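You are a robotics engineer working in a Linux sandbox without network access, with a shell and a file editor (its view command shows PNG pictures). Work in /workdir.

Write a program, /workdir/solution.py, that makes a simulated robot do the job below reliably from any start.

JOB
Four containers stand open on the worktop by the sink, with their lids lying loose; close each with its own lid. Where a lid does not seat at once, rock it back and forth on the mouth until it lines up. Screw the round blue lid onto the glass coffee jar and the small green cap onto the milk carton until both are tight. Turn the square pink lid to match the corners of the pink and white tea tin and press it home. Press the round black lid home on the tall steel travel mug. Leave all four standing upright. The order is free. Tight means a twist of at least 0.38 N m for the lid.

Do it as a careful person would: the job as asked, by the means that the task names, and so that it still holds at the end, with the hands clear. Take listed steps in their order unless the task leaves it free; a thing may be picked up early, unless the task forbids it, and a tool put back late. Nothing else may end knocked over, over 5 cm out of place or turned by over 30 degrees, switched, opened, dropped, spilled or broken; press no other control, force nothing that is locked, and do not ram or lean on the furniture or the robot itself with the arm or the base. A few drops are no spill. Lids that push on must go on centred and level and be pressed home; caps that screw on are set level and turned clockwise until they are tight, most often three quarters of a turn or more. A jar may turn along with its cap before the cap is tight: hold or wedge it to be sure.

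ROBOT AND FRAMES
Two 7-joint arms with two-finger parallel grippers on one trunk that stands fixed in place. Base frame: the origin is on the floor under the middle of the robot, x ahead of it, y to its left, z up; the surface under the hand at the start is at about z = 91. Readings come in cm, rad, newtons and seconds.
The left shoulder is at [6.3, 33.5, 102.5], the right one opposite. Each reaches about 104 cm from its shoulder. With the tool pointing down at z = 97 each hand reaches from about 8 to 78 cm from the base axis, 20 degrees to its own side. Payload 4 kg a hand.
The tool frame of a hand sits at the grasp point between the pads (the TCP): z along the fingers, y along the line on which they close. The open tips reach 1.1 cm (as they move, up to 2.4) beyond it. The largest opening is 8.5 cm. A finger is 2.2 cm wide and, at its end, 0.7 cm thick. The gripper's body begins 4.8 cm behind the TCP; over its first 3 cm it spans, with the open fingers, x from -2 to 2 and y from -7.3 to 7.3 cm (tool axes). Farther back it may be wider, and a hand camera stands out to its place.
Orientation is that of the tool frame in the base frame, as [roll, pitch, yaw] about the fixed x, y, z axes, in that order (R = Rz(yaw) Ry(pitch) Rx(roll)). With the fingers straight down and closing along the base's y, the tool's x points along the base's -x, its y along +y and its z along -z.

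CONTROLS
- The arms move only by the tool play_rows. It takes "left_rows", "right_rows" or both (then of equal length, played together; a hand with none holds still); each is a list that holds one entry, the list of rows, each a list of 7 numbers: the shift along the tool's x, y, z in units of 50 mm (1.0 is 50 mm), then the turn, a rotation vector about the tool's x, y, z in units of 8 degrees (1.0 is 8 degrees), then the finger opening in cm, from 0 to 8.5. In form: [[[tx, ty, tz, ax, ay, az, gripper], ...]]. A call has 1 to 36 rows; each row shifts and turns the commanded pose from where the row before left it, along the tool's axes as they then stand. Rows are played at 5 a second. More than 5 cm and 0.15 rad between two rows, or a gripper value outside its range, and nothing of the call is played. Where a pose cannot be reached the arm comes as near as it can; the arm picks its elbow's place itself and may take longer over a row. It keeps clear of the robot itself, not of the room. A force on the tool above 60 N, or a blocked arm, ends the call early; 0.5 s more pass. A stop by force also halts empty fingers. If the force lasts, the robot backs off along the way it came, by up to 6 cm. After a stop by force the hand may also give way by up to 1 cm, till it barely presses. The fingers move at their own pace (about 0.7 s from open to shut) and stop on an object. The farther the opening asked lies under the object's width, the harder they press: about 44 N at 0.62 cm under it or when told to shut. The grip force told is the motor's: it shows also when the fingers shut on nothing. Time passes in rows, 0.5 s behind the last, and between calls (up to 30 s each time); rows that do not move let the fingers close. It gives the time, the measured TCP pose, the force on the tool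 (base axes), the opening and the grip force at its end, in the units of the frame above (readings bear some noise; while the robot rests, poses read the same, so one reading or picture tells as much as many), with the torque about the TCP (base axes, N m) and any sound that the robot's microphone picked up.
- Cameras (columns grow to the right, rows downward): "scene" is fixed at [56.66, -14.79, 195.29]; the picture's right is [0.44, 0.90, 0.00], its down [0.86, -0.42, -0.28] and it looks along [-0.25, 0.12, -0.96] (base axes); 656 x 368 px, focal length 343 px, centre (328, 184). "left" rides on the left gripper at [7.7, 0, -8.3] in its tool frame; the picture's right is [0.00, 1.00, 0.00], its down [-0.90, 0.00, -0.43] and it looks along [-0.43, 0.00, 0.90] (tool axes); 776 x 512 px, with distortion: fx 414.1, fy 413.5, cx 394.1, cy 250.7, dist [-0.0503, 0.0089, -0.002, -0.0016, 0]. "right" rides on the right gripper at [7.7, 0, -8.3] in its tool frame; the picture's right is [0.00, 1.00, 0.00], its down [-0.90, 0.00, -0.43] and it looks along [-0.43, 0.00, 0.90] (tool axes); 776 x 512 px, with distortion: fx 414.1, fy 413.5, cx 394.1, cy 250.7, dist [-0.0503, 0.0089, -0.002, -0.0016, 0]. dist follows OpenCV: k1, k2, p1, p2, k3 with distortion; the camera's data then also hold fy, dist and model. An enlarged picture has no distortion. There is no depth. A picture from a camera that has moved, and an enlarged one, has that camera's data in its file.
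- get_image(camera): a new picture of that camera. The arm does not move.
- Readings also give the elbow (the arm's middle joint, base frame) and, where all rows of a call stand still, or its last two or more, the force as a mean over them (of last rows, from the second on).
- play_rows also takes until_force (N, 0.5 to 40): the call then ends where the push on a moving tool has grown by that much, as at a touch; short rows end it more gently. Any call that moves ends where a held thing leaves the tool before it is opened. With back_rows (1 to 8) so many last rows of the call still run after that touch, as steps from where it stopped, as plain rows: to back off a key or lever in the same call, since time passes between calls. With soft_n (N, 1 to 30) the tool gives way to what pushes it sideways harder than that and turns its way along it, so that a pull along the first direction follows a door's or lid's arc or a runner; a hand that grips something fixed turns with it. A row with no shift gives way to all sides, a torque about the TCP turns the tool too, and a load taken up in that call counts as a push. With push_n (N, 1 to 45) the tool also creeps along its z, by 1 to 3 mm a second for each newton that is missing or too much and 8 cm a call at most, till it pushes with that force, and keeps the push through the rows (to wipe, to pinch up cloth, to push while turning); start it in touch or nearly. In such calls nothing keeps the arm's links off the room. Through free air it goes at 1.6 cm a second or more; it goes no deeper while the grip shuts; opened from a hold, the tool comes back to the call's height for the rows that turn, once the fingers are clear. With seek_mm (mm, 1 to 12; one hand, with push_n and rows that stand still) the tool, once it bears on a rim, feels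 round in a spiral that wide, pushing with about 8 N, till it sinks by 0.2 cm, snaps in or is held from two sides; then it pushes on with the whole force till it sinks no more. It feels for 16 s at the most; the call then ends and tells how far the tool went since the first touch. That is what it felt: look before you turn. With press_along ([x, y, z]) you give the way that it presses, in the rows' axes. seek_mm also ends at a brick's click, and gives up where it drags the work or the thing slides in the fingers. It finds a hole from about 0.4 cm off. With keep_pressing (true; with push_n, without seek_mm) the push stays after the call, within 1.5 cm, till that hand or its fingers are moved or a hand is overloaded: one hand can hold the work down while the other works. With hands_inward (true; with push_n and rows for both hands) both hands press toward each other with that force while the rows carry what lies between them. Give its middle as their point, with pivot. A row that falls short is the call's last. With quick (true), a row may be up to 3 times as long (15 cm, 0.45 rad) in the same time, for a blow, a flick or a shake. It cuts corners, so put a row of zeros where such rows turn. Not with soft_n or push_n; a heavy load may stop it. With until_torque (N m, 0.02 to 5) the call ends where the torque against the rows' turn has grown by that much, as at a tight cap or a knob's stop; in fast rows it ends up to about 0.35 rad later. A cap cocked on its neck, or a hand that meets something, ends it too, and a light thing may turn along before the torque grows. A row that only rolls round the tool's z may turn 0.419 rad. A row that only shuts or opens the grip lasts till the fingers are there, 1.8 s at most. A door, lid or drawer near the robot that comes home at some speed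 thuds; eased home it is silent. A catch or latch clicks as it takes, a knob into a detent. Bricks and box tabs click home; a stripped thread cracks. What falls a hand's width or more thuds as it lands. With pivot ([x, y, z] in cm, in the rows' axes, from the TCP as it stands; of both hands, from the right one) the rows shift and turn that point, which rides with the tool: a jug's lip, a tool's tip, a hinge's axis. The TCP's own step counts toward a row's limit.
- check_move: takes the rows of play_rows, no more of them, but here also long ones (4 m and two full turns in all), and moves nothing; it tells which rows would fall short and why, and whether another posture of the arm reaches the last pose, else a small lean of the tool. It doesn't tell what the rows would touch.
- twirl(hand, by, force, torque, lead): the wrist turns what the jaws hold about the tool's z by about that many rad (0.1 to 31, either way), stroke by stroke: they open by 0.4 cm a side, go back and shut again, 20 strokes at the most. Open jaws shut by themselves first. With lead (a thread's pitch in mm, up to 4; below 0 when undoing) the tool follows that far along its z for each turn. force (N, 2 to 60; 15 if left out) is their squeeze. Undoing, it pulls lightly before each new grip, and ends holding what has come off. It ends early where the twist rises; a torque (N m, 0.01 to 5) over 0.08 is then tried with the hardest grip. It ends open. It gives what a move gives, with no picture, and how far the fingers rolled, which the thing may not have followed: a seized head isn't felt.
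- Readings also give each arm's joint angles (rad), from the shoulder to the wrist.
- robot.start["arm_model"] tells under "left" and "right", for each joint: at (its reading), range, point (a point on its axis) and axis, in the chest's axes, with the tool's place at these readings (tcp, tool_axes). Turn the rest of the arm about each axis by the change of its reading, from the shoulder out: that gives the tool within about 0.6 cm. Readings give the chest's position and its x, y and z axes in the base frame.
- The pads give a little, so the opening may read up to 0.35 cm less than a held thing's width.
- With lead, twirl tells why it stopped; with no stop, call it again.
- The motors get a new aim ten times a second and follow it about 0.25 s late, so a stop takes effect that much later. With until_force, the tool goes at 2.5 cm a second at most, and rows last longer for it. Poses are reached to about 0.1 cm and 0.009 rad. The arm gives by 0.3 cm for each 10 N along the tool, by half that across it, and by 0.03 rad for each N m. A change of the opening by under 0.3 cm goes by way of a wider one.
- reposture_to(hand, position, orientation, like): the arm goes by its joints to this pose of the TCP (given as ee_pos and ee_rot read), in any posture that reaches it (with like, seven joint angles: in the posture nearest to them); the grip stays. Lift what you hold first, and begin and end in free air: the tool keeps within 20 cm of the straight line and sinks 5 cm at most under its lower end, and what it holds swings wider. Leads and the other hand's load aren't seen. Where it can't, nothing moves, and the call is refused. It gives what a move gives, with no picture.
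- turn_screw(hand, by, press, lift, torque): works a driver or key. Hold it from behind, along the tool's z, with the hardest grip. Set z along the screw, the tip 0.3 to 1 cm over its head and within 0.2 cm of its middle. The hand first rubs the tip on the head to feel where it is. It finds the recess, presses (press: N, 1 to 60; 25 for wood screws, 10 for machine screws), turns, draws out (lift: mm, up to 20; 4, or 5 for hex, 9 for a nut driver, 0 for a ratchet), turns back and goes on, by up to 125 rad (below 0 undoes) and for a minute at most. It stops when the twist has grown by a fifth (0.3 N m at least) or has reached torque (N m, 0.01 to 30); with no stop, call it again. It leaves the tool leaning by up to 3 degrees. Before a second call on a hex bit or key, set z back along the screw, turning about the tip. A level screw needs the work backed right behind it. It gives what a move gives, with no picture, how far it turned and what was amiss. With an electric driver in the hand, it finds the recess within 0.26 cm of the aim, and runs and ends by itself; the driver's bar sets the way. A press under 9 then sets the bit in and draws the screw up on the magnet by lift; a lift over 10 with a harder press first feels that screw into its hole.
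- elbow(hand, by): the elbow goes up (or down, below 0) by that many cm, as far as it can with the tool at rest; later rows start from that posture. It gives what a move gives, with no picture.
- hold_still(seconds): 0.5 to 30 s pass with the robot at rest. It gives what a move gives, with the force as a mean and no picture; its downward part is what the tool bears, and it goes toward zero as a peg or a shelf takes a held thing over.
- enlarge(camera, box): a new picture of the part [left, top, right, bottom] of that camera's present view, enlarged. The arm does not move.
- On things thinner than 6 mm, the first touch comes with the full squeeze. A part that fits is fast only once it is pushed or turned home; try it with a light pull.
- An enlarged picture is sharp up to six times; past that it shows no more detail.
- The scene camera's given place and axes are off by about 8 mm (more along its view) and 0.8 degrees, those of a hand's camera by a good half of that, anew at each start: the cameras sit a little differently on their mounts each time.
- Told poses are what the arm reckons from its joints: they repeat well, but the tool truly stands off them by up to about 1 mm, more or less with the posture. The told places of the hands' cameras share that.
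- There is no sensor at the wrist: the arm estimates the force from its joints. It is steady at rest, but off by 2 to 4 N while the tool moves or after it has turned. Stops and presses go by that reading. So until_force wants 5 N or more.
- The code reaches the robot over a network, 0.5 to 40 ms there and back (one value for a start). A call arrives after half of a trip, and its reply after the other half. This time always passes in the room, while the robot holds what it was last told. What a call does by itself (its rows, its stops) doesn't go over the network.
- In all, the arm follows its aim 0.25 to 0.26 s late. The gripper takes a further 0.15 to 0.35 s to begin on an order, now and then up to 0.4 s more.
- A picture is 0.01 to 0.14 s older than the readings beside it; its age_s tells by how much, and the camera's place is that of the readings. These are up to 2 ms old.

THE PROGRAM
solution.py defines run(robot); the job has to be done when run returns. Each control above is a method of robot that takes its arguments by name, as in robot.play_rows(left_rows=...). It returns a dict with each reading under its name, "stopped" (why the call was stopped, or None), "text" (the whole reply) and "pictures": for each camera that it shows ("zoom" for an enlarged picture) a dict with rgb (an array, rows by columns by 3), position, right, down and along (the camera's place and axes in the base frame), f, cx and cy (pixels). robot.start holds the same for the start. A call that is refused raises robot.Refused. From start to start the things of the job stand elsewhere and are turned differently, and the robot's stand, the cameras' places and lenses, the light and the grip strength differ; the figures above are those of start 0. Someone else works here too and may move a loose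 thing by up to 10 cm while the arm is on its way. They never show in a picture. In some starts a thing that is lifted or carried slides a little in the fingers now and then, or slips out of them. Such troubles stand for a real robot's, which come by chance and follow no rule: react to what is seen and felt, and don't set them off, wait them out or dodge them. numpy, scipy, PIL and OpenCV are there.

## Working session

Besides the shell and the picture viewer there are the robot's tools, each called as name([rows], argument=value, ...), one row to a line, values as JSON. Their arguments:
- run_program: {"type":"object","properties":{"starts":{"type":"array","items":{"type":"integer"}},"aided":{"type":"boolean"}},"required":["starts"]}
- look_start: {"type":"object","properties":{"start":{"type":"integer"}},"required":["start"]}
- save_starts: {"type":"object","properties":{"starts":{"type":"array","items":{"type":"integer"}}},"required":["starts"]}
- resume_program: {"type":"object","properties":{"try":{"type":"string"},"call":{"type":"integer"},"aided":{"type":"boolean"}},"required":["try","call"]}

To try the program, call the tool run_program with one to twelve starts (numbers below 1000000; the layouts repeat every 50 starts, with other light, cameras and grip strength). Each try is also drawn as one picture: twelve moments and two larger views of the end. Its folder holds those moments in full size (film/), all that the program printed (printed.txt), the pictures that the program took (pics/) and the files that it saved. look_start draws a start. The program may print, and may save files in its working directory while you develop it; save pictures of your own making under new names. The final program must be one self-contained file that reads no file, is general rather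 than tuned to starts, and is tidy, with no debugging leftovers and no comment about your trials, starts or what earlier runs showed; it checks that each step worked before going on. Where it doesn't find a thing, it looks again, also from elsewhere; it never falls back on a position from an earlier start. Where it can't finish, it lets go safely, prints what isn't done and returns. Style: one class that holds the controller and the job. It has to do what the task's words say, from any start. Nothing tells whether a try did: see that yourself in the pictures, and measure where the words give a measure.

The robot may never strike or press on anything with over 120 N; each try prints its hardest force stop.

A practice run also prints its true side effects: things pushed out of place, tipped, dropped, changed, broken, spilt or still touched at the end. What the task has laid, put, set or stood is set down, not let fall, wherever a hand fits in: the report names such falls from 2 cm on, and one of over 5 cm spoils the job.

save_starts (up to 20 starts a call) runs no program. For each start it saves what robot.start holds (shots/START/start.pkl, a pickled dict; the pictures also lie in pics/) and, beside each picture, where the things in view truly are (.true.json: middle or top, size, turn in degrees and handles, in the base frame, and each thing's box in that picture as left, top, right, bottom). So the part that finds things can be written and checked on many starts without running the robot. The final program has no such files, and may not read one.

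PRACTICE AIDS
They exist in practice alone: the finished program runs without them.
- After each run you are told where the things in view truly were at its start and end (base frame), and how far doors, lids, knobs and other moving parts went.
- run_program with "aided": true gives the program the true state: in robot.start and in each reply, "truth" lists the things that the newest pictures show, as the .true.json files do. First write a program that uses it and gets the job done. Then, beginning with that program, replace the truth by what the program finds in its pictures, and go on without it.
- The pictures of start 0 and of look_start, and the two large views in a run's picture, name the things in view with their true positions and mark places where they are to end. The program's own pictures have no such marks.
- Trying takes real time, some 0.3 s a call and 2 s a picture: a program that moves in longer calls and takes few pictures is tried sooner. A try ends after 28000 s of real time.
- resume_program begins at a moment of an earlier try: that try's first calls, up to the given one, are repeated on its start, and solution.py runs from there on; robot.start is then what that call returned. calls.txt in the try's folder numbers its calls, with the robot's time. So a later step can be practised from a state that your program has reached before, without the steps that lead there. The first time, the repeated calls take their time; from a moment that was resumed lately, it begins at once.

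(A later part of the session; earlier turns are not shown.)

View /workdir/runs/039_start213/film.png

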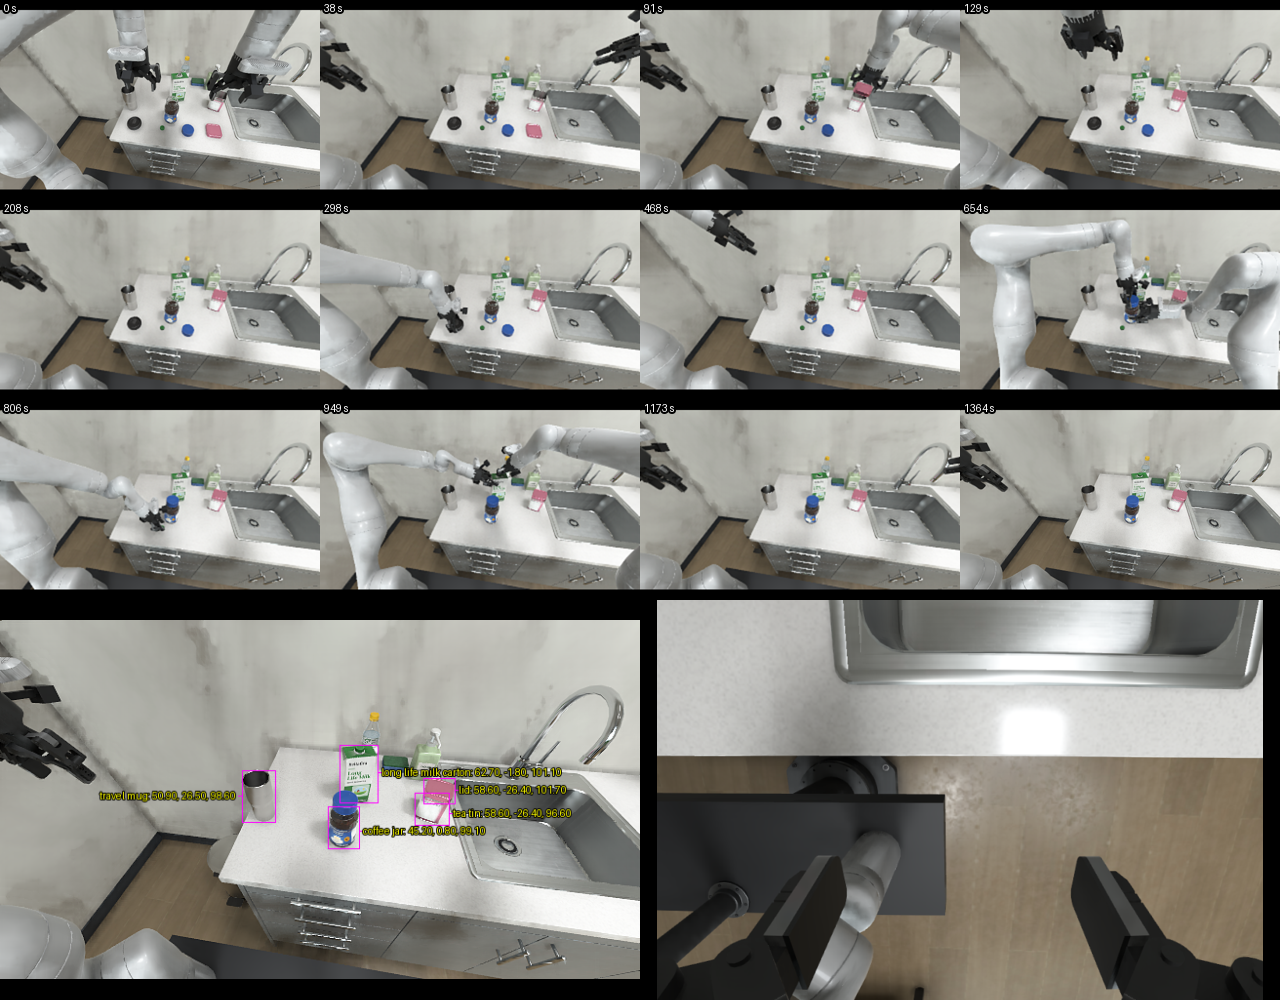

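```bash
cd /workdir && cat src/a_head.py src/d_move.py
```

```text
"""Close four containers, each with its own lid.

The hand cameras find the things. One hand sets a lid on its mouth; a push-on lid is then pressed
home, a screw lid is turned tight while the other hand holds the container.

Lengths are in cm, angles in degrees. A place is [x, y, z, yaw] of the middle of a thing's foot.
A pose is [x, y, z, heading, lean, bank] of a TCP: the heading is the side that the hand's camera is
on, the lean tips the fingers toward that side, and the bank tips the line on which they close.
"""
import contextlib
import copy
import itertools
from types import SimpleNamespace

import cv2
import numpy as np
from scipy.ndimage import gaussian_filter1d, map_coordinates
from scipy.optimize import least_squares
from scipy.spatial.transform import Rotation

# The worktop's height, and its depth and width from its far left corner to the sink.
TABLE_Z = 91.0
WORKTOP = (63, 66)

TRAVEL_Z = 120.0
WIDE = 8.5
SIDES = {'left': 1, 'right': -1}
OTHER = {'left': 'right', 'right': 'left'}
PARKED = {hand: np.array([28.0, 50.0 * side, 124.0, 0.0, 10.0, 0.0]) for hand, side in SIDES.items()}
PARKED_JOINTS = [-0.8, -0.14, 0.0, 1.38, -0.13, 1.78, 0.77]
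LOOKOUTS = {hand: np.array([[50, 32 * side - 4, 130, -60 * side, 45, 0], [54, 17 * side - 5, 134, -10 * side, 41, 0],
                            [36, 17 * side - 5, 134, 0, 28, 0]], float) for hand, side in SIDES.items()}

CONTAINER_OF = {'pink': 'tin', 'black': 'mug', 'blue': 'jar', 'green': 'carton'}
TITLES = {'pink': 'pink lid', 'black': 'black lid', 'blue': 'blue lid', 'green': 'green cap', 'tin': 'tea tin',
          'mug': 'travel mug', 'jar': 'coffee jar', 'carton': 'milk carton'}

# Each thing as an upright box with rounded corners: half length, half width, corner radius, height.
BULK = {
    'pink': (4.1, 4.1, 1.5, 1.8), 'black': (4.1, 4.1, 4.1, 3.0), 'blue': (3.3, 3.3, 3.3, 2.6),
    'green': (1.35, 1.35, 1.35, 1.1), 'tin': (3.7, 3.7, 1.2, 11.3), 'mug': (4.0, 4.0, 4.0, 15.3),
    'jar': (4.0, 4.0, 4.0, 16.3), 'carton': (4.5, 3.05, 0.0, 20.3), 'soap': (3.2, 3.8, 1.0, 20.5),
    'bottle': (3.2, 3.2, 3.2, 21.6),
}

# Height of the fingertips over a lid's foot while they hold it.
GRIP_RISE = {'pink': 0.3, 'black': 0.9, 'blue': 0.4, 'green': 0.2}

# The light push (N) that seats a lid, and how far its foot then lies under the rim; the same once it is home.
PUSH = {'pink': 6, 'black': 6, 'blue': 8, 'green': 6}
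SEATED = {'pink': 1.2, 'black': 0.6, 'blue': 1.95, 'green': 0.45}
HOME = {'pink': 1.5, 'black': 0.8, 'blue': 2.15, 'green': 0.75}

# A level screw lid turns freely this far before it grows snug.
SNUG_TURN = 230

# A screw lid is tight once it has borne a firm twist (N m) twice, or far more than that once. The fingers may slip
# before, above all on the small cap; then a lesser twist will do, but only well past the end of the thread.
FIRM = 0.63
TIGHT = {'blue': 0.43, 'green': 0.22}
FULL_TURN = {'blue': 285, 'green': 350}

# The turn after which a thread holds its lid. The small cap gets it at once, so that it cannot be jogged off.
FIRST_TURN = 50

# What it adds to the cost of a plan that a lid has to be set down and taken anew on its way.
DETOUR = 30.0

# Scores of a search from which a find is likely or sure, and the shares of its edges that make a fit good or close.
LIKELY, SURE = 0.33, 0.6
GOOD_FIT, CLOSE_FIT = 0.38, 0.6

# The grid of a search, and the reach of one that takes in the whole worktop.
CELL, ANYWHERE = 0.25, 99

# The turn after which a thing looks the same again, and the RGB weights of each tint.
PERIOD = {'pink': 90, 'tin': 90, 'carton': 180}
TINTS = {'blue': (-1, 0, 1), 'green': (-1, 2, -1), 'pink': (1.2, -1.5, 0.3), 'black': (-0.3, -0.4, -0.3),
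         'line': (0.5, 0.5, 0.5), 'yellow': (0.5, 0.5, -1), 'lime': (0, 2, -2)}

# How each thing looks from above. An outline is (tint inside, half length, half width, corner radius,
# height of its far side, height of its near side); the patch is (colour, half size, height).
LOOKS = {
    'pink': SimpleNamespace(outlines=[('pink', 4.05, 4.05, 1.5, 1.6, 0.1)], patch=('pink', 4.0, 1.5)),
    'black': SimpleNamespace(outlines=[('black', 4.1, 4.1, 4.1, 2.1, 0.8)], patch=('black', 2.8, 2.5)),
    'blue': SimpleNamespace(outlines=[('blue', 3.2, 3.2, 3.2, 2.4, 0.0)], patch=('blue', 2.2, 2.5)),
    'green': SimpleNamespace(outlines=[('green', 1.33, 1.33, 1.33, 0.9, 0.0)], patch=('green', 0.9, 1.0)),
    'tin': SimpleNamespace(outlines=[('black', 3.55, 3.55, 1.2, 11.3, 11.3)], patch=('black', 2.8, 11.3)),
    'mug': SimpleNamespace(outlines=[('black', 3.6, 3.6, 3.6, 15.2, 15.2)], patch=('black', 2.6, 15.2)),
    'jar': SimpleNamespace(outlines=[('line', 3.0, 3.0, 3.0, 16.2, 16.2), ('black', 4.0, 4.0, 4.0, 10.0, 1.0)],
                           patch=('brown', 2.5, 11.0)),
    'carton': SimpleNamespace(outlines=[('green', 4.35, 3.0, 0.1, 19.2, 19.2)], patch=('green', 3.0, 19.2)),
    'soap': SimpleNamespace(outlines=[('lime', 3.0, 3.8, 0.8, 12.5, 0.3)], patch=('lime', 2.5, 11.0)),
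    'bottle': SimpleNamespace(outlines=[('yellow', 1.55, 1.55, 1.55, 21.5, 20.0)], patch=('yellow', 1.0, 21.3)),
}

# The outer edges of each lid, as (half width, corner radius, height).
PROFILES = {
    'pink': [(3.9, 1.6, 0.05), (3.9, 1.6, 1.3), (3.7, 1.4, 1.75)],
    'black': [(3.5, 3.5, 0.0), (4.08, 4.08, 0.8), (4.08, 4.08, 2.05), (3.67, 3.67, 3.0)],
    'blue': [(3.25, 3.25, 0.0), (3.24, 3.24, 2.3), (2.99, 2.99, 2.6)],
    'green': [(1.33, 1.33, 0.0), (1.31, 1.31, 0.75), (1.05, 1.05, 1.1)],
}

# The edges round each mouth: a tint, and (half length, half width, corner radius, height, +1 if the tint is inside).
RIMS = {
    'tin': ('black', [(3.58, 3.58, 1.25, 11.3, 1)]),
    'mug': ('black', [(3.58, 3.58, 3.58, 15.2, 1)]),
    'jar': ('black', [(2.97, 2.97, 2.97, 16.2, 1), (2.7, 2.7, 2.7, 16.2, -1), (2.62, 2.62, 2.62, 13.1, 1)]),
    'carton': ('green', [(1.59, 1.59, 1.59, 19.3, -1), (4.35, 2.92, 0.1, 19.2, 1)]),
}


class LidCloser:
    """The controller of both arms and the job that they do. A step that goes wrong raises RuntimeError."""

    def __init__(self, robot):
        self.robot, self.now = robot, robot.start
        self.arms = {hand: SimpleNamespace(chest=np.array(self.now['chest position']),
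                                           **{key: np.array(value) for key, value in model.items()})
                     for hand, model in self.now['arm_model'].items() if hand in SIDES}
        self.heading = {hand: -180 * side * np.sign(self.joints(hand)[6]) for hand, side in SIDES.items()}
        self.opening = dict.fromkeys(SIDES, WIDE)
        self.way_back = {}
        self.mounts, self.whites, self.places, self.corner = {}, {}, {}, None
        self.lid, self.load = None, None
        self.handled, self.standing, self.seated, self.snapped, self.closed = set(), set(), set(), set(), set()
        self.turned, self.origins, self.alarms = dict.fromkeys(TIGHT, 0), {}, []
        self.variety, self.random = 0.0, np.random.default_rng(0)

    # ------------------------------------------------------------ moving

    def pose(self, hand):
        axes = Rotation.from_euler('xyz', self.now[hand + '_ee_rot']).as_matrix()
        return pose_of(self.now[hand + '_ee_pos'], axes, self.heading[hand])

    def joints(self, hand):
        return np.array(self.now[hand + '_joint angles'])

    def width(self, hand):
        return self.now[hand + '_gripper_width']

    def rows(self, hand, poses):
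        """The rows that lead a hand from where it is through these poses."""
        path = np.vstack([self.pose(hand), poses])
        axes = tool_axes(path)
        shifts = np.einsum('nij,ni->nj', axes[:-1], np.diff(path[:, :3], axis=0))
        turns = Rotation.from_matrix(axes[:-1].transpose(0, 2, 1) @ axes[1:]).as_rotvec(degrees=True)
        return np.c_[shifts / 5, turns / 8, np.full(len(shifts), self.opening[hand])]

    def play(self, hand, poses, may_fall_short=False, **options):
        """Lead a hand through poses, one a row. Tells whether a touch or twist that was asked for ended it."""
        rows = self.rows(hand, poses)
        if 'push_n' in options:
            options['press_along'] = (-tool_axes(self.pose(hand))[2]).tolist()
        for part in np.array_split(np.arange(len(rows)), 1 + (len(rows) - 1) // 36):
            self.now = self.robot.play_rows(**{hand + '_rows': [rows[part].tolist()]}, **options)
            self.heading[hand] = poses[part, 3].mean()
            if 'snap' in self.now['text'].partition('heard')[2]:
                self.snapped.add(self.lid)
            self.check_load()
            why = self.now['stopped']
            if why and 'asked' in why:
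                return True
            if why:
                raise RuntimeError(why)
            short = (abs(self.pose(hand) - poses[part[-1]]) > [1, 1, 3, 4, 4, 4]).any()
            if short and 'out of reach' in self.now['text']:
                if may_fall_short:
                    break
                raise RuntimeError(f'a pose is out of reach of the {hand} hand')
        return False

    def loaded(self, hand):
        return self.load is not None and self.load.hand == hand

    def check_load(self):
        """Make sure that a held lid is still held. A lost one is first looked for on its container."""
        if self.load and self.width(self.load.hand) < 2 * BULK[self.load.lid][0] - 0.5:
            self.places[self.load.lid] = self.mouth(CONTAINER_OF[self.load.lid]) - [0, 0, 0.5, 0]
            self.load = None
            raise RuntimeError('it slipped out of the fingers')

    def move(self, hand, goal, pace=1.0, **options):
        start = self.pose(hand)
        change = goal - start
        turn = np.linalg.norm(change[3:]) * np.sqrt(1 + np.sin(np.radians(max(abs(start[5]), abs(goal[5])))))
        rows = max(np.linalg.norm(change[:3]) / 4.6, turn / 7.5) / pace
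        return self.play(hand, start + np.outer(eased(rows), change), **options)

    def feel_to(self, hand, goal):
        """Go slowly to a pose; nothing is to be touched on the way."""
        if self.move(hand, goal, until_force=12):
            raise RuntimeError(f'the {hand} hand touched something on its way')

    def settle(self, hand, goal):
        """Go slowly and exactly to a pose."""
        self.feel_to(hand, goal)
        for _ in range(3):
            miss = goal - self.pose(hand)
            off = abs(miss) > [0.04, 0.04, 0.08, 0.6, 0.6, 0.6]
            if not off.any():
                break
            if np.linalg.norm(miss[:3]) > 1:
                raise RuntimeError(f'the {hand} hand falls short of its aim')
            self.play(hand, self.pose(hand)[None] + 0.6 * miss * off)

    def stay(self, hand, rows, **options):
        self.play(hand, np.tile(self.pose(hand), (rows, 1)), **options)

    def swing(self, hand, centre, by, pace=1.0, **options):
        """Turn a hand clockwise about the upright line through `centre`."""
        parts = eased(abs(by) / 7.5 / pace)
        return self.play(hand, swung(np.tile(self.pose(hand), (len(parts), 1)), centre, by * parts), **options)

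    def fingers(self, hand, opening):
        if opening != self.opening[hand]:
            self.opening[hand] = opening
            self.stay(hand, 2)

    def grip(self, hand, name, width):
        """Shut the fingers on a thing of this width."""
        self.fingers(hand, width - 1.2)
        if abs(self.width(hand) - width) > 0.45:
            self.fingers(hand, WIDE)
            raise RuntimeError(f'the fingers have no proper hold of the {TITLES[name]}')

    def approach(self, hand, pose):
        """Come down to a pose from above, after a glance at what stands below."""
        self.move(hand, aloft(pose), pace=0.7 if self.load else 1.0)
        if pose[2] < TRAVEL_Z:
            self.glance(hand)
            self.feel_to(hand, pose)

    def rise(self, hand):
        """Lift a hand over everything. Where the arm cannot go straight up, it goes a little toward its park."""
        for part in (0, 0.2) * 4:
            pose = self.pose(hand)
            if pose[2] > TRAVEL_Z - 1:
                return
            if part:
                self.move(hand, pose + part * (PARKED[hand] - pose), may_fall_short=True, until_force=12)
            else:
                self.move(hand, aloft(pose), pace=0.6, may_fall_short=True)
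        raise RuntimeError(f'the {hand} hand does not get clear')

    def withdraw(self, hand):
        """Take a hand back the way it came, and park it. It lets go of anything but a lid that it carries."""
        if not self.loaded(hand) and self.opening[hand] < self.width(hand) - 0.3:
            self.fingers(hand, min(WIDE, self.width(hand) + 2.6))
        if hand in self.way_back:
            self.move(hand, self.way_back.pop(hand), pace=0.4)
        self.rise(hand)
        if not self.loaded(hand):
            self.opening[hand] = WIDE
        if abs(self.pose(hand) - PARKED[hand]).max() > 1:
            self.move(hand, PARKED[hand], may_fall_short=True)
        if abs(self.joints(hand) - PARKED_JOINTS).max() > 0.4:
            angles = Rotation.from_matrix(tool_axes(PARKED[hand])).as_euler('xyz')
            with contextlib.suppress(self.robot.Refused):
                self.now = self.robot.reposture_to(hand=hand, position=PARKED[hand][:3].tolist(),
                                                   orientation=angles.tolist(), like=PARKED_JOINTS)

    def twist(self, hand, centre):
        """What the resting hand feels of a twist about the upright line through `centre`, in N m."""
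        self.now = self.robot.hold_still(seconds=0.6)
        lever = (self.pose(hand)[:3] - centre[:3]) / 100
        return self.now[hand + '_wrist_torque'][2] + np.cross(lever, self.now[hand + '_force'])[2]
```

```bash
cd /workdir && cat src/g_job.py
```

```text
    # ------------------------------------------------------------ carrying lids

    def reach_for(self, hand, lid, heading, lean):
        """Bring a hand to just short of a lid."""
        self.approach(hand, short_of(self.grip_pose(lid, heading, lean)))
        return self.look(hand)

    def take(self, hand, lid, heading, lean):
        """Grip a lid by its rim, from just short of it."""
        pose = self.grip_pose(lid, heading, lean)
        self.way_back[hand] = short_of(pose)
        self.fingers(hand, loose(lid))
        self.settle(hand, raised(pose, BULK[lid][3]))
        self.settle(hand, pose)
        self.grip(hand, lid, 2 * BULK[lid][0])

    def pick(self, lid, way):
        """Pick a lid up. Tells whether it is the right way up."""
        view = self.reach_for(way.hand, lid, way.heading, way.lean)
        self.locate(view, lid)
        upright = not (lid in self.handled and upside_down(view, lid, self.places[lid]))
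        self.take(way.hand, lid, way.heading, way.lean)
        pose, place = self.pose(way.hand), self.places.pop(lid)
        axes = tool_axes(pose)
        self.load = SimpleNamespace(hand=way.hand, lid=lid, axes=axes.T @ level_axes(pose[3]),
                                    foot=(place[:3] - pose[:3]) @ axes * [1, 0, 1])
        self.handled.add(lid)
        del self.way_back[way.hand]
        self.move(way.hand, aloft(pose), pace=0.6)
        return upright

    def fetch(self, lid):
        """Get a lid into a hand, level, the right way up and in a grip that suits its container."""
        for _ in range(3):
            way, flat = cheapest(self.plan_set(lid), 'pick it up'), self.places[lid][2] < TABLE_Z + 0.5
            upright = self.pick(lid, way)
            if flat and upright and way.direct:
                return
            if flat and not upright:
                self.turn_over()
            self.set_down()
        raise RuntimeError('no grip on it suits its container')

    def set_down(self):
        """Set the held lid down on the worktop."""
        hand, lid = self.load.hand, self.load.lid
        self.withdraw(OTHER[hand])
        self.rise(hand)
        way = cheapest(self.plan_down(), 'set it down')
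        self.move(hand, aloft(way.pose), pace=0.7)
        self.glance(hand)
        if not self.move(hand, raised(self.holding_at(way.place), 1), until_force=9):
            self.move(hand, raised(self.holding_at(way.place), -0.6), pace=0.04, until_force=6)
        self.load, self.places[lid] = None, way.place
        self.fingers(hand, loose(lid))
        self.withdraw(hand)

    def tip_over(self, lid):
        """Lay a lid that stands on its edge flat."""
        way = cheapest(self.plan_tip(lid), 'lay it flat')
        self.fingers(way.hand, 0.5)
        self.approach(way.hand, way.start)
        self.feel_to(way.hand, way.end)

    def drag(self, lid):
        """Draw a lid that no grip reaches out into the open."""
        way = cheapest(self.plan_drag(lid), 'get at it')
        self.fingers(way.hand, 0.5)
        self.approach(way.hand, raised(way.start, 1))
        self.handled.add(lid)
        self.stay(way.hand, 12, push_n=8)
        self.move(way.hand, self.pose(way.hand) + np.r_[way.place - self.places[lid], 0, 0], pace=0.15, push_n=8)

    def turn_over(self):
        """Pass the held lid to the other hand, which takes it from the other side."""
        giver, lid = self.load.hand, self.load.lid
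        taker = OTHER[giver]
        self.look(giver)
        way = cheapest(self.plan_handover(), 'turn it over')
        self.move(giver, way.give, pace=0.7)
        self.settle(giver, way.give)
        apart = self.way_back[taker] = shifted(way.take, [0, 0, -8])
        self.opening[taker] = loose(lid)
        self.move(taker, apart)
        self.settle(taker, shifted(way.take, [0, 0, -BULK[lid][3] - 0.5]))
        self.move(taker, way.take, pace=0.05, until_force=15)
        self.grip(taker, lid, 2 * BULK[lid][0])
        self.load = SimpleNamespace(hand=taker, lid=lid, axes=np.diag([1.0, -1, -1]), foot=grip_point(lid, 0))
        del self.way_back[taker]
        self.fingers(giver, loose(lid))
        self.move(taker, apart, pace=0.3)

    # ------------------------------------------------------------ seating and pressing

    def depth(self):
        """How far the held lid's foot is under the rim of its container."""
        foot = shifted(self.pose(self.load.hand), self.load.foot)
        return self.mouth(CONTAINER_OF[self.load.lid])[2] - foot[2]

    def put(self):
        """Set the held lid on its container, centred and level, and let go of it."""
        hand, lid = self.load.hand, self.load.lid
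        container, lean = CONTAINER_OF[lid], self.pose(hand)[4]
        way = cheapest(self.plan_put(hand, lid, self.load.foot[None], self.pose(hand)[None], self.joints(hand)[None]),
                       'bring it to its container')
        lookout = posed(self.mouth(container), way.heading, lean, sight_point(way.distance))
        self.approach(hand, lookout)
        for side in (45, 225):
            self.locate(self.look(hand), container)
            mouth = self.mouth(container)
            mouth[3] = way.heading + (wrapped(mouth[3] - way.heading, PERIOD[lid]) if lid in PERIOD else 0)
            if self.seat(mouth, side):
                break
            self.move(hand, raised(self.pose(hand), SEATED[lid] + 1.5), pace=0.3)
            self.move(hand, lookout, pace=0.5)
        else:
            raise RuntimeError('it does not seat')
        self.places[lid], self.load = mouth - [0, 0, HOME[lid], 0], None
        self.seated.add(lid)
        self.turned[lid] = 0
        if lid == 'green':
            self.start_thread(hand, lid)
        self.fingers(hand, loose(lid))

    def seat(self, mouth, side):
        """Lower the held lid onto a mouth; if it catches, rock it to one side and back. Tells whether it seats."""
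        hand = self.load.hand
        self.feel_to(hand, raised(self.holding_at(mouth), 1.5))
        self.settle(hand, raised(self.holding_at(mouth), 0.4))
        self.snapped.discard(self.load.lid)
        if self.sink(mouth):
            return True
        self.move(hand, raised(self.pose(hand), 0.6), pace=0.1)
        if self.now[hand + '_force'][2] < -5:
            # The container comes up with the lid, so the lid is on after all.
            self.sink(mouth)
            return True
        self.rock(mouth, side)
        return self.sink(mouth)

    def sink(self, mouth):
        """Lower the held lid as far as a light push takes it. Tells whether that is all the way in."""
        hand, lid = self.load.hand, self.load.lid
        self.move(hand, raised(self.holding_at(mouth), -SEATED[lid]), pace=0.04, until_force=6)
        self.stay(hand, 8, push_n=PUSH[lid])
        return lid in self.snapped or 0.9 * SEATED[lid] - 0.12 < self.depth() < HOME[lid] + 0.6

    def rock(self, mouth, side):
        """Rock the held lid on a mouth until it lines up.

        Laid across the rim, it comes level in the fingers and shows how far it has slid in them. Then one side
        dips past the rim and is drawn up against the container, and the lid is rocked back to level.
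        """
        load, across = self.load, mouth + np.r_[0.65 * level_axes(mouth[3])[:, 1], 0]
        self.move(load.hand, raised(self.pose(load.hand), SEATED[load.lid] + 0.8), pace=0.2)
        self.move(load.hand, raised(self.holding_at(across), -self.depth()), pace=0.2)
        if self.sink(across):
            mouth[:2] = across[:2]
            return
        load.foot = load.foot + load.axes[:, 2] * min(self.depth(), 0.2)
        tilt = min(15, 37 / BULK[load.lid][0])
        dip, low = -tilt * level_axes(side)[:2, 0], 0.005 * tilt * BULK[load.lid][0]
        clear = level_axes(mouth[3] + side)[:2, 0] * {'black': -1, 'pink': 1.4}.get(load.lid, 1)
        self.move(load.hand, raised(self.pose(load.hand), 1), pace=0.2)
        for shift, rise, part in ((0.45, 1.2, 1), (0.45, low, 1), (-0.42, low, 1), (-0.36, -0.35, 0)):
            pose = shifted(self.holding_at(mouth), load.foot) + np.r_[shift * clear, rise, 0, part * dip]
            self.move(load.hand, shifted(pose, -load.foot), pace=0.2)

    def press(self, hand, lid):
        """Press a seated lid home with the shut fingertips: in its middle, and round that if need be.

        A leaning hand presses less hard, so that its wrist does not give way.
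        """
        pose, foot = self.pose(hand), self.mouth(CONTAINER_OF[lid]) - [0, 0, HOME[lid], 0]
        home = raised(posed(foot, pose[3], pose[4], point_under_tips(0.5, pose[4], 0)), BULK[lid][3])
        self.move(hand, np.r_[pose[:2], home[2] + 2, pose[3:]], pace=0.4)
        self.fingers(hand, 0.5)
        for x, y in ((0, 0), (1.5, 0), (-1.5, 0), (0, 1.5), (0, -1.5)):
            spot = home + [x, y, 0, 0, 0, 0]
            self.move(hand, raised(spot, 2), pace=0.4)
            self.move(hand, raised(spot, 0.7), until_force=8)
            self.stay(hand, 10, push_n=float(35 * np.cos(np.radians(pose[4]))))
            proud = self.pose(hand)[2] - home[2]
            self.move(hand, raised(self.pose(hand), 5), pace=0.4)
            if lid in self.snapped or proud < 0:
                self.places[lid] = foot
                self.closed.add(lid)
                print(f'The {TITLES[lid]} is pressed home' + (', with a snap.' if lid in self.snapped else '.'))
                return
            if proud > 0.35:
                break
        self.seated.discard(lid)
        raise RuntimeError('it does not go home')

    # ------------------------------------------------------------ screwing

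    def start_thread(self, hand, lid):
        """Give a gripped screw lid its first turn."""
        heading = self.pose(hand)[3]
        self.swing(hand, self.places[lid], FIRST_TURN, pace=0.6, push_n=PUSH[lid], until_torque=FIRM)
        self.turned[lid] = heading - self.pose(hand)[3]

    def make_room(self, lid):
        """Move or turn a container, if need be, until there is a way to hold it and turn its lid. Gives that way."""
        container = CONTAINER_OF[lid]
        for _ in range(4):
            ways = self.plan_tighten(lid)
            if ways and not ways[0].spin:
                return ways[0]
            if ways:
                self.spin_carton(self.places[container][3] - ways[0].spin)
            else:
                self.carry(lid, cheapest(self.plan_room(lid), f'hold the {TITLES[container]}'))
        raise RuntimeError(f'the {TITLES[container]} does not come to stand where a hand can hold it')

    def put_back(self, lid):
        """Leave a container that had to be moved or turned as it stood before."""
        container = CONTAINER_OF[lid]
        origin = self.origins[container]
        off = self.places[container] - origin
        if container == 'carton' and abs(off[3]) > 10:
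            self.spin_carton(origin[3])
        if np.linalg.norm(off[:2]) > 1.4:
            self.carry(lid, cheapest(self.plan_carry(lid, origin), f'put the {TITLES[container]} back'))
        else:
            del self.origins[container]

    def carry(self, lid, way):
        """Carry a container by its screw lid, just clear of the worktop."""
        hand, container = way.hand, CONTAINER_OF[lid]
        self.locate(self.reach_for(hand, lid, way.heading, way.lean), self.showing(lid))
        self.origins.setdefault(container, self.places[container].copy())
        self.take(hand, lid, way.heading, way.lean)
        del self.way_back[hand]
        if not self.turned[lid]:
            self.start_thread(hand, lid)
        start = self.pose(hand)
        end = start + np.r_[way.goal[:2] - self.places[lid][:2], 0, 0, 0, 0]
        self.move(hand, raised(start, 1), pace=0.05)
        self.feel_to(hand, raised(end, 0.6))
        self.move(hand, raised(end, -0.25), pace=0.05)
        self.places[lid][:2] = self.places[container][:2] = way.goal[:2]
        self.withdraw(hand)

    def tighten(self, lid):
        """Hold a container with one hand and screw its lid tight with the other."""
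        container, way = CONTAINER_OF[lid], self.make_room(lid)
        holder, turn = way.hand, way.turn
        self.approach(holder, self.hold_poses(container, *way.hold)[0])
        self.locate(self.look(holder), self.showing(lid))
        _, before, hold = self.hold_poses(container, *way.hold)
        self.feel_to(holder, before)
        self.way_back[holder] = before
        self.settle(holder, hold)
        self.grip(holder, container, 7.7 if container == 'jar' else 6.0)
        self.locate(self.reach_for(turn.hand, lid, turn.heading, turn.lean), self.showing(lid))
        self.take(turn.hand, lid, turn.heading, turn.lean)
        twist = self.screw(turn.hand, lid, turn.swing)
        if self.turned[lid] < 0.7 * SNUG_TURN:
            self.unscrew(turn.hand, lid, turn.swing)
            raise RuntimeError('it went on askew')
        self.closed.add(lid)
        print(f'The {TITLES[lid]} is tight: it bore {twist:.2f} N m after strokes of {self.turned[lid]:.0f} degrees.')

    def screw(self, hand, lid, swing):
        """Turn a lid stroke by stroke until it is tight. Gives the twist that it bore in the end."""
        start, borne = self.pose(hand), 0
        for _ in range(7 + int(FULL_TURN[lid] / swing)):
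            by = np.clip(FULL_TURN[lid] - 5 - self.turned[lid], 15 if borne > TIGHT[lid] / 2 else 30, swing)
            before, borne = borne, self.stroke(hand, lid, start, by)
            if min(before, borne) > FIRM or (borne > TIGHT[lid] and self.turned[lid] > FULL_TURN[lid]):
                return max(before, borne)
        raise RuntimeError('it does not grow tight')

    def stroke(self, hand, lid, start, by):
        """Grip a lid, turn it, let go and turn back to the pose `start`. Gives the twist that it bore.

        A stop by the twist takes the load off the arm, so that is built up again in small steps.
        """
        centre = self.places[lid]
        self.grip(hand, lid, 2 * BULK[lid][0])
        if self.swing(hand, centre, by, pace=0.5, push_n=PUSH[lid], until_torque=FIRM + 0.05):
            slack = self.now[hand + '_wrist_torque'][2]
            for step in (3.5, 2, 2):
                if self.now[hand + '_wrist_torque'][2] < slack + FIRM + 0.15:
                    self.swing(hand, centre, step, pace=0.3)
        by, twist = start[3] - self.pose(hand)[3], self.twist(hand, centre)
        self.turned[lid] += by
        self.fingers(hand, loose(lid))
        twist -= self.twist(hand, centre)
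        parts = eased(abs(by) / 7.5)
        self.play(hand, swung(np.tile(start, (len(parts), 1)), centre, by * (1 - parts)))
        return twist

    def unscrew(self, hand, lid, swing):
        """Turn a lid back until it lies loose on its mouth."""
        for _ in range(2 + int(self.turned[lid] / swing)):
            self.swing(hand, self.places[lid], swing)
            self.grip(hand, lid, 2 * BULK[lid][0])
            self.swing(hand, self.places[lid], -swing, pace=0.5)
            self.fingers(hand, loose(lid))
        self.turned[lid] = 0

    def spin_carton(self, yaw):
        """Turn the carton on the spot to this yaw, by its cap, which takes it along once it is snug."""
        way = cheapest(self.plan_turn('left', 'green') + self.plan_turn('right', 'green'), 'reach the green cap')
        hand, clockwise = way.hand, yaw < self.places['carton'][3]
        heading = way.heading if clockwise else way.heading - way.swing
        view = self.reach_for(hand, 'green', heading, way.lean)
        for _ in range(4 + int(450 / way.swing)):
            self.locate(view, 'carton')
            self.origins.setdefault('carton', self.places['carton'].copy())
            rest = (self.places['carton'][3] - yaw) * (1 if clockwise else -1)
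            if rest < 6:
                self.withdraw(hand)
                return
            by = min(rest + max(SNUG_TURN - self.turned['green'], 0), way.swing) * (1 if clockwise else -1)
            self.take(hand, 'green', heading, way.lean)
            self.places['carton'][3] -= by / 2
            self.swing(hand, self.places['green'], by, pace=0.5, **({'push_n': PUSH['green']} if clockwise else {}))
            self.turned['green'] = min(self.turned['green'] + abs(by), SNUG_TURN)
            self.fingers(hand, loose('green'))
            self.swing(hand, self.places['green'], -by)
            self.opening[hand] = WIDE
            self.move(hand, self.way_back.pop(hand), pace=0.4)
            view = self.look(hand)
        raise RuntimeError('the milk carton does not turn with its cap')

    # ------------------------------------------------------------ the job

    def done(self, lid):
        return lid in self.closed and CONTAINER_OF[lid] not in self.origins

    def close(self, lid):
        """Go on with one lid from how it was last seen."""
        for name in (lid, CONTAINER_OF[lid]):
            if name not in self.places:
                raise RuntimeError(f'the {TITLES[name]} is not to be found')
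        if lid in self.standing:
            self.tip_over(lid)
            return
        if self.places[lid][2] < TABLE_Z + 2 and not self.plan_set(lid):
            self.drag(lid)
            return
        if lid not in self.seated:
            self.fetch(lid)
            hand = self.load.hand
            self.put()
            if lid not in TIGHT:
                self.press(hand, lid)
            self.withdraw(hand)
        elif lid not in TIGHT:
            way = cheapest(self.plan_set(lid), 'reach it')
            self.locate(self.reach_for(way.hand, lid, way.heading, way.lean), lid)
            self.press(way.hand, lid)
        if lid in TIGHT and lid not in self.closed:
            self.tighten(lid)
            self.clear()
        if CONTAINER_OF[lid] in self.origins:
            self.put_back(lid)

    def clear(self):
        """Park both hands, first the one that came last."""
        order = list(self.way_back)
        for hand in sorted(SIDES, key=lambda hand: order.index(hand) if hand in order else 2, reverse=True):
            self.withdraw(hand)

    def regroup(self, thorough=False):
        """Get both hands empty and clear, and see how things stand. Tells whether that worked."""
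        for _ in range(4):
            try:
                if self.load:
                    self.set_down()
                self.clear()
                self.survey(thorough)
                return True
            except (RuntimeError, self.robot.Refused) as trouble:
                print(f'While clearing the hands: {trouble}.')
        return False

    def unfold(self):
        """Bring both hands out to the sides, with their cameras turned to the front."""
        for hand, side in SIDES.items():
            with contextlib.suppress(RuntimeError):
                self.move(hand, np.array([32, 36 * side, 122, 0.55 * self.heading[hand], 0, 0]))
                self.withdraw(hand)

    def job(self):
        """Close one container after the other, with a few attempts at each, and tell what is left undone."""
        ready = self.regroup()
        for _, lid, again in itertools.product(range(2), CONTAINER_OF, range(4)):
            if ready and not self.done(lid):
                self.lid, self.variety = lid, 0.7 * again
                try:
                    self.close(lid)
                except (RuntimeError, self.robot.Refused) as trouble:
                    print(f'Trouble with the {TITLES[lid]}: {trouble}.')
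                ready = self.regroup(thorough=again > 0 and not self.done(lid))
        for lid, container in CONTAINER_OF.items():
            if lid not in self.closed:
                print(f'Not done: the {TITLES[container]} is not closed with the {TITLES[lid]}.')
        for container in self.origins:
            print(f'Not done: the {TITLES[container]} is not back as it stood.')

    def run(self):
        self.unfold()
        self.job()


def run(robot):
    LidCloser(robot).run()
```

```bash
cd /workdir && cat src/e_plan.py
```

```text
    # ------------------------------------------------------------ planning

    def boxes(self, names):
        """The named things as boxes."""
        boxes = []
        for name in names:
            x, y, z, yaw = self.places[name]
            half_x, half_y, corner, height = BULK[name]
            boxes.append((x, y, yaw, half_x, half_y, corner, z, z + height))
            if name == 'soap':
                boxes.append((x - 3.7, y, 0, 3.8, 0.8, 0.5, z + 17, z + 20))
        return boxes

    def fixtures(self):
        """The two walls, the tap and the robot's own posts, as boxes."""
        back, left = self.corner
        return [(back + 49, 0, 0, 50, 200, 0, 0, 300), (0, left + 105, 0, 200, 50, 0, 0, 300),
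                (back - 13, left - 93, 0, 14, 6, 2, 0, 135), (-6, 0, 0, 4, 4, 4, 0, 200),
                (6, 33, 0, 7, 7, 7, 0, 108), (6, -33, 0, 7, 7, 7, 0, 108)]

    def margin(self, places):
        """How far these places are from the nearest edge of the worktop."""
        return np.minimum(self.corner - places[:, :2], places[:, :2] - self.corner + WORKTOP).min(1)

    def arm_balls(self, hand, joints, opening=WIDE):
        """A whole arm as balls, for a stack of joint readings."""
        tcp, axes, points, _ = arm_frames(self.arms[hand], np.atleast_2d(joints))
        return np.concatenate([carried(np.vstack(hand_balls(opening)), tcp, axes), link_balls(points)], 1)

    def rehearse(self, hand, stages, start=None):
        """Follow many variants of a motion on the arm model.

        Gives the cost of each (infinite where it is out of reach or touches something) and the joint
        readings at the end of each stage. `start` is a stack of poses with their joint readings. The other
        arm stays where it is, unless it carries a lid: then it will have made way.
        """
        arm, count = self.arms[hand], max(len(np.atleast_2d(leg.pose)) for leg in stages)
        pose, joints = start or (self.pose(hand), self.joints(hand))
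        pose, joints = pose + np.zeros((count, 6)), joints + np.zeros((count, 7))
        other = self.arm_balls(OTHER[hand], PARKED_JOINTS if self.loaded(OTHER[hand]) else self.joints(OTHER[hand]))[0]
        room, slack, travel, ends = np.full(count, 9.0), np.ones(count), np.zeros(count), []
        live = np.arange(count)
        for leg in stages:
            goal = leg.pose + np.zeros((count, 6))
            pads, body = hand_balls(leg.opening)
            near = self.boxes(name for name in self.places if name in leg.near)
            far = self.boxes(name for name in self.places if name not in leg.near) + self.fixtures()
            low = min(pose[:, 2].min(), goal[:, 2].min()) < TRAVEL_Z
            steps = 1 + int((abs(goal - pose)[live] / ([2.5 if low else 5] * 3 + [12] * 3)).max(initial=0))
            for part in np.arange(1, steps + 1) / steps:
                if not len(live):
                    break
                change = (goal - pose)[live] * part
                now = pose[live] + change if leg.about is None else swung(pose[live], leg.about, -change[:, 3])
                axes = tool_axes(now)
                moved, miss, points = follow(arm, joints[live], now[:, :3], axes)
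                travel[live] += np.linalg.norm(moved - joints[live], axis=1)
                joints[live] = moved
                tips = carried(pads, now[:, :3], axes)
                rest = np.concatenate([carried(body, now[:, :3], axes), link_balls(points)], 1)
                if leg.load:
                    foot = shifted(now, (leg.load[1] + np.zeros((count, 3)))[live]) * [1, 1, 1, 1, 0, 0]
                    load = carried(lid_balls(leg.load[0]), foot[:, :3], tool_axes(foot) * [1, -1, -1])
                    tips = np.concatenate([tips, load], 1)
                whole = np.concatenate([tips, rest], 1)
                room[live] = np.min([room[live], box_gap(whole, far), ball_gap(whole, other) - 0.5,
                                     2 * ((rest[..., 2] - rest[..., 3]).min(1) - TABLE_Z - 0.3)], 0)
                free = np.minimum(moved - arm.range[:, 0] - [0, 0, 0, 0.2, 0, 0, 0], arm.range[:, 1] - moved)
                slack[live] = np.minimum(slack[live], free.min(1))
                live = live[(miss < 0.3) & (room[live] > 0.3) & (slack[live] > 0.03) & (box_gap(rest, near) > 0)]
            pose = goal
            ends.append(joints.copy())
        cost = np.full(count, np.inf)
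        cost[live] = 5 * np.exp(-room[live] / 1.2) + 3 * np.exp(-slack[live] / 0.15) + 0.05 * travel[live]
        return cost + self.variety * self.random.random(count), ends

    def plan_set(self, lid):
        """Ways to pick a lid up. The direct ones lead on to its container in the same grip."""
        place, ways = self.places[lid], []
        headings = place[3] % 90 + np.arange(-270, 181, 90) if lid == 'pink' else np.arange(-180, 181, 10)
        lean, heading = choices([0, 12, 22, 32, 42, 52], headings)
        grip = posed(place, heading, lean, grip_point(lid, lean))
        before, opening = short_of(grip), loose(lid)
        near = [name for name, under in self.places.items() if np.linalg.norm((under - place)[:2]) < BULK[name][1] + 1]
        for hand in SIDES:
            cost, ends = self.rehearse(hand, [
                stage(aloft(before), WIDE), stage(before, WIDE), stage(grip, opening, near),
                stage(aloft(grip), opening, near)])
            cost += (lean / 40) ** 2
            best = [min(np.flatnonzero(lean == value), key=cost.__getitem__) for value in np.unique(lean)]
            best = np.array([index for index in best if np.isfinite(cost[index])])
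            if len(best):
                onward = np.full(len(best), DETOUR)
                for way in self.plan_put(hand, lid, grip_point(lid, lean[best]), aloft(grip[best]), ends[-1][best]):
                    onward[way.index] = min(onward[way.index], way.cost)
                ways += ranked(cost[best] + onward, hand=[hand] * len(best), heading=heading[best], lean=lean[best],
                               direct=onward < DETOUR)
        return ways

    def plan_put(self, hand, lid, feet, poses, joints):
        """Ways to bring a lid onto its container, from several poses that hold it by the tool points `feet`."""
        container = CONTAINER_OF[lid]
        mouth, opening = self.mouth(container), loose(lid)
        headings = mouth[3] % 90 + np.arange(-270, 181, 90) if lid == 'pink' else np.arange(-150, 151, 15)
        index, heading, distance = choices(range(len(poses)), headings, [20, 25, 31])
        index = index.astype(int)
        lean, load, near = poses[index, 4], (lid, feet[index]), [lid, container]
        look = posed(mouth, heading, lean, sight_point(distance))
        hover = raised(posed(mouth, heading, lean, feet[index]), 1.5)
        seat = raised(hover, -1.5 - HOME[lid])
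        turned = swung(seat, mouth, FIRST_TURN * (lid == 'green'))
        cost, _ = self.rehearse(hand, [
            stage(aloft(look), opening, [lid], load), stage(look, opening, [lid], load),
            stage(hover, opening, near, load), stage(seat, opening, near, load),
            stage(turned, opening, near, about=mouth), stage(aloft(turned), opening, near)],
            (poses[index], joints[index]))
        cost += 0.06 * (distance - 20) + np.where(look[:, 2] > hover[:, 2] + 0.5, 0, np.inf)
        return ranked(cost, index=index, heading=heading, distance=distance)

    def plan_down(self):
        """Ways to set the held lid down on free worktop: where it can go on to its container, if may be."""
        lid, (back, left) = self.load.lid, self.corner
        x, y, heading = choices(back - np.arange(32, 53, 5), left - np.arange(11, 56, 4), np.arange(-90, 91, 45))
        pose = posed([x, y, TABLE_Z], heading, self.holding_at(np.zeros(4))[4], self.load.foot)
        cost, _ = self.rehearse(self.load.hand, [stage(goal, loose(lid), load=(lid, self.load.foot))
                                                 for goal in (aloft(pose), pose)])
        place = np.c_[x, y, np.full(len(x), TABLE_Z), heading]
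        room = box_gap(place[:, None] * [1, 1, 1, 0], self.boxes(self.places))
        aside = abs(y - self.places[CONTAINER_OF[lid]][1])
        return self.handiest(lid, ranked(cost + 8 * np.exp(-room / 5) + 0.12 * aside, pose=pose, place=place), 7)

    def handiest(self, lid, ways, apart):
        """Of these ways to leave a lid at some place, the first from which it can go straight to its container.

        If a few tries, at places that far apart, bring none, all the ways are given back.
        """
        places, tried = self.places, []
        for way in ways:
            if len(tried) < 8 and all(np.linalg.norm((way.place - spot)[:2]) > apart for spot in tried):
                self.places = {**places, lid: way.place}
                picks, self.places = self.plan_set(lid), places
                if any(pick.direct for pick in picks):
                    return [way]
                tried.append(way.place)
        return ways

    def free_steps(self, name, reach, riding=None):
        """Straight steps over the worktop that take a thing clear of the others, the roomiest and shortest first."""
        steps = choices(*[np.linspace(-reach, reach, 9)] * 2, [0], [0]).T
        hull = np.pad(hull_points(name, self.places[name]), [(0, 0), (0, 1)])
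        others = self.boxes(set(self.places) - {name, riding})
        gaps = np.array([box_gap(hull + part * steps[:, None], others) for part in np.linspace(0, 1, 11)])
        free = (gaps[1:].min(0) > min(0.7, gaps[0, 0] / 2)) & (self.margin(self.places[name] + steps) > 7)
        cost = 0.15 * np.linalg.norm(steps, axis=1) - np.minimum(gaps[-1], 9)
        return ranked(np.where(free & steps.any(1), cost, np.inf), step=steps)

    def plan_drag(self, lid):
        """Ways to draw a lid toward the open, with the shut fingertips on its top; not far, lest they slide off."""
        place, ways = self.places[lid], []
        lean, heading, bank = choices([-30, -15, 0, 15, 30, 45, 60], np.arange(-210, 211, 12), [-35, -18, 0, 18, 35])
        corner = point_under_tips(0.5, lean, 0) + np.outer(np.sign(bank), [0, 0.8, 0])
        start = posed(place + [0, 0, BULK[lid][3], 0], heading, lean, corner, bank)
        for hand in SIDES:
            cost, ends = self.rehearse(hand, [stage(aloft(start), 0.5), stage(start, 0.5, [lid])])
            cost += (lean / 50) ** 2 + (bank / 30) ** 2
            best = np.argsort(cost)[:min(40, np.isfinite(cost).sum())]
            for spot in self.free_steps(lid, 6) if len(best) else ():
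                end = start[best] + np.r_[spot.step, 0, 0]
                onward, _ = self.rehearse(hand, [stage(pose, 0.5, [lid]) for pose in (end, aloft(end))],
                                          (start[best], ends[-1][best]))
                ways += ranked(cost[best] + onward + 2 * spot.cost, hand=[hand] * len(end), start=start[best],
                               place=[place + spot.step] * len(end))
        return self.handiest(lid, sorted(ways, key=lambda way: way.cost), 2.5)

    def plan_tip(self, lid):
        """Ways to tip a standing lid over onto free worktop with a fingertip, top up if may be."""
        place, (half, _, _, height), ways = self.places[lid], BULK[lid], []
        turn, heading, lean = choices([180, 0], np.arange(-135, 136, 22.5), [0, 20, 40])
        push = np.c_[np.cos(np.radians(place[3] + turn)), np.sin(np.radians(place[3] + turn))]
        start, end = (posed([*(place[:2] + ahead * push).T, TABLE_Z + 1.55 * half], heading, lean,
                            point_under_tips(0.5, lean, 0)) for ahead in (-height / 2 - 2.8, 0.3 * half))
        landing = np.c_[place[:2] + (half + height / 2) * push, np.tile([TABLE_Z, 0], (len(push), 1))]
        room = np.minimum(box_gap(landing[:, None], self.boxes(set(self.places) - {lid})), self.margin(landing))
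        for hand in SIDES:
            cost, _ = self.rehearse(hand, [stage(pose, 0.5, [lid]) for pose in (aloft(start), start, end)])
            ways += ranked(cost + 2 * (turn == 0) + 12 * np.exp((half - room) / 2),
                           hand=[hand] * len(cost), start=start, end=end)
        return ways

    def plan_handover(self):
        """Ways for the free hand to take the held lid from its other side, the best first."""
        giver, lid = self.load.hand, self.load.lid
        side, lean = SIDES[giver], self.holding_at(np.zeros(4))[4]
        x, y, z, turn, bank = choices([38, 48, 58], [-8, 0, 8], [124, 134], [-25, 0, 25], [-65, -45, -25, 25, 45, 65])
        foot = self.load.foot + BULK[lid][3] * self.load.axes[:, 2]
        give = posed([x, y, z], turn - 90 * side, 90 + lean, foot, bank)
        take = posed([x, y, z], turn + 90 * side, 90, grip_point(lid, 0), 90 * np.sign(bank) - bank)
        cost = (self.rehearse(giver, [stage(give, WIDE), stage(shifted(give, [0, 0, -7]), WIDE)])[0]
                + self.rehearse(OTHER[giver], [stage(shifted(take, [0, 0, -8]), WIDE), stage(take, WIDE)])[0])
        return ranked(cost, give=give, take=take)

    def hold_poses(self, container, side, roll, lean, height):
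        """The poses that lead a hand to a container from the direction `side`: over it, before it and round it."""
        place = self.places[container]
        side = side + (place[3] if container == 'carton' else 0)
        short = 2.9 if container == 'carton' else np.maximum(0.072 * (73 - abs(lean)), 0)
        spots = [place[0] + 1j * place[1] - np.exp(1j * np.radians(side)) * (short + back) for back in (3, 3, 0)]
        return [posed([spot.real, spot.imag, TABLE_Z + rise], side + roll, lean, np.zeros(3))
                for spot, rise in zip(spots, (BULK[container][3] + 5, height, height))]

    def plan_hold(self, hand, lid, turns):
        """Ways to hold a container with this hand that leave room for one of the other hand's `turns`."""
        container = CONTAINER_OF[lid]
        if container == 'jar':
            sides = np.arange(-140, 141, 10)
            holds = np.c_[choices(sides, [0], [56, 64, 73, 80, 87], [7, 10]),
                          choices(sides, [180, -180], [-56, -68], [10])]
        else:
            sides = np.array([-180, 0]) - self.places[container][3] // 180 * 180
            holds = np.c_[choices(sides, [0], [62, 75, 88], [7.5, 10, 13, 16]),
                          choices(sides, [180, -180], [-48, -60, -75], [10, 13, 16])]
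        poses, (_, _, lean, height) = self.hold_poses(container, *holds), holds
        cost, ends = self.rehearse(hand, [stage(pose, WIDE, [container, lid]) for pose in (aloft(poses[0]), *poses)])
        cost += 0.03 * height + 1.0 * (lean < 0) + 0.1 * np.maximum(73 - abs(lean), 0) * (container == 'jar')
        swept, turn_cost = np.array([turn.swept for turn in turns]), np.array([turn.cost for turn in turns])
        ways = ranked(cost, hold=holds.T, joints=ends[-1])[:60]
        for way in ways:
            room = ball_gap(swept, self.arm_balls(hand, way.joints)[0])
            costs = turn_cost + np.where(room > 1, 9 * np.exp(-room / 1.4), np.inf)
            way.hand, way.turn, way.cost = hand, turns[costs.argmin()], way.cost + costs.min()
        return [way for way in ways if np.isfinite(way.cost)]

    def plan_tighten(self, lid):
        """Ways to hold a container and turn its lid, the best first. The carton may have to `spin` for them."""
        place, ways = self.places[CONTAINER_OF[lid]], []
        yaw = place[3]
        for hand in SIDES:
            turns = self.plan_turn(OTHER[hand], lid)
            for spin in range(0, 180 if lid == 'green' else 1, 15) if turns else ():
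                place[3] = yaw - spin
                for way in self.plan_hold(hand, lid, turns):
                    way.spin, way.cost = spin, way.cost + 2.0 * (spin > 0) + spin / 120
                    ways.append(way)
            place[3] = yaw
        return sorted(ways, key=lambda way: way.cost)

    def plan_room(self, lid):
        """Ways to carry a container that is hemmed in to a spot nearby where it can be held."""
        container, places = CONTAINER_OF[lid], self.places
        for spot in self.free_steps(container, 16, lid)[:16]:
            self.places = {**places, **{name: places[name] + spot.step for name in (lid, container)}}
            holds, self.places = self.plan_tighten(lid), places
            ways = holds and self.plan_carry(lid, places[container] + spot.step)
            if ways:
                return ways
        return []

    def plan_carry(self, lid, goal):
        """Ways to carry a container by its screw lid to a place nearby, after a first turn if it has had none."""
        place, opening, near, ways = self.places[lid], loose(lid), [lid, CONTAINER_OF[lid]], []
        lean, heading = choices([0, 15, 28, 40, 52], np.arange(-135, 136, 15))
        grip = posed(place, heading, lean, grip_point(lid, lean))
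        before, start = short_of(grip), swung(grip, place, 0 if self.turned[lid] else FIRST_TURN)
        end = start + np.r_[(goal - place)[:2], 0, 0, 0, 0]
        for hand in SIDES:
            cost, _ = self.rehearse(hand, [
                stage(aloft(before), WIDE), stage(before, WIDE), stage(grip, opening, near),
                stage(start, opening, near, about=place), stage(end, opening, near), stage(aloft(end), opening, near)])
            ways += ranked(cost + (lean / 40) ** 2, hand=[hand] * len(cost), heading=heading, lean=lean,
                           goal=[goal] * len(cost))
        return ways

    def plan_turn(self, hand, lid):
        """Ways to grip a lid that sits on its container and swing it clockwise, the best first."""
        place, opening, near = self.places[lid], loose(lid), [lid, CONTAINER_OF[lid]]
        lean, middle, swing = choices([0, 15, 28, 40, 52, 64, 76], np.arange(-135, 136, 15), [120, 75, 40])
        grip = posed(place, middle + swing / 2, lean, grip_point(lid, lean))
        before = short_of(grip)
        cost, ends = self.rehearse(hand, [
            stage(aloft(before), WIDE), stage(before, WIDE), stage(grip, opening, near),
            *[stage(swung(grip, place, swing * part), opening, near, about=place) for part in (0.25, 0.5, 0.75, 1)]])
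        cost += (lean / 55) ** 2 + 60 / swing
        swept = np.concatenate([self.arm_balls(hand, joints, opening) for joints in ends], 1)
        return ranked(cost, hand=[hand] * len(cost), heading=grip[:, 3], lean=lean, swing=swing, swept=swept)

    def mouth(self, container):
        return self.places[container] + [0, 0, BULK[container][3], 0]

    def grip_pose(self, lid, heading, lean):
        place = self.places[lid]
        square = wrapped(place[3] - heading, PERIOD[lid]) if lid in PERIOD else 0
        return posed(place, heading + square, lean, grip_point(lid, lean))

    def holding_at(self, place):
        """The pose that holds the load level at a place."""
        axes = level_axes(place[3]) @ self.load.axes.T
        return pose_of(place[:3] - axes @ self.load.foot, axes, place[3])
```

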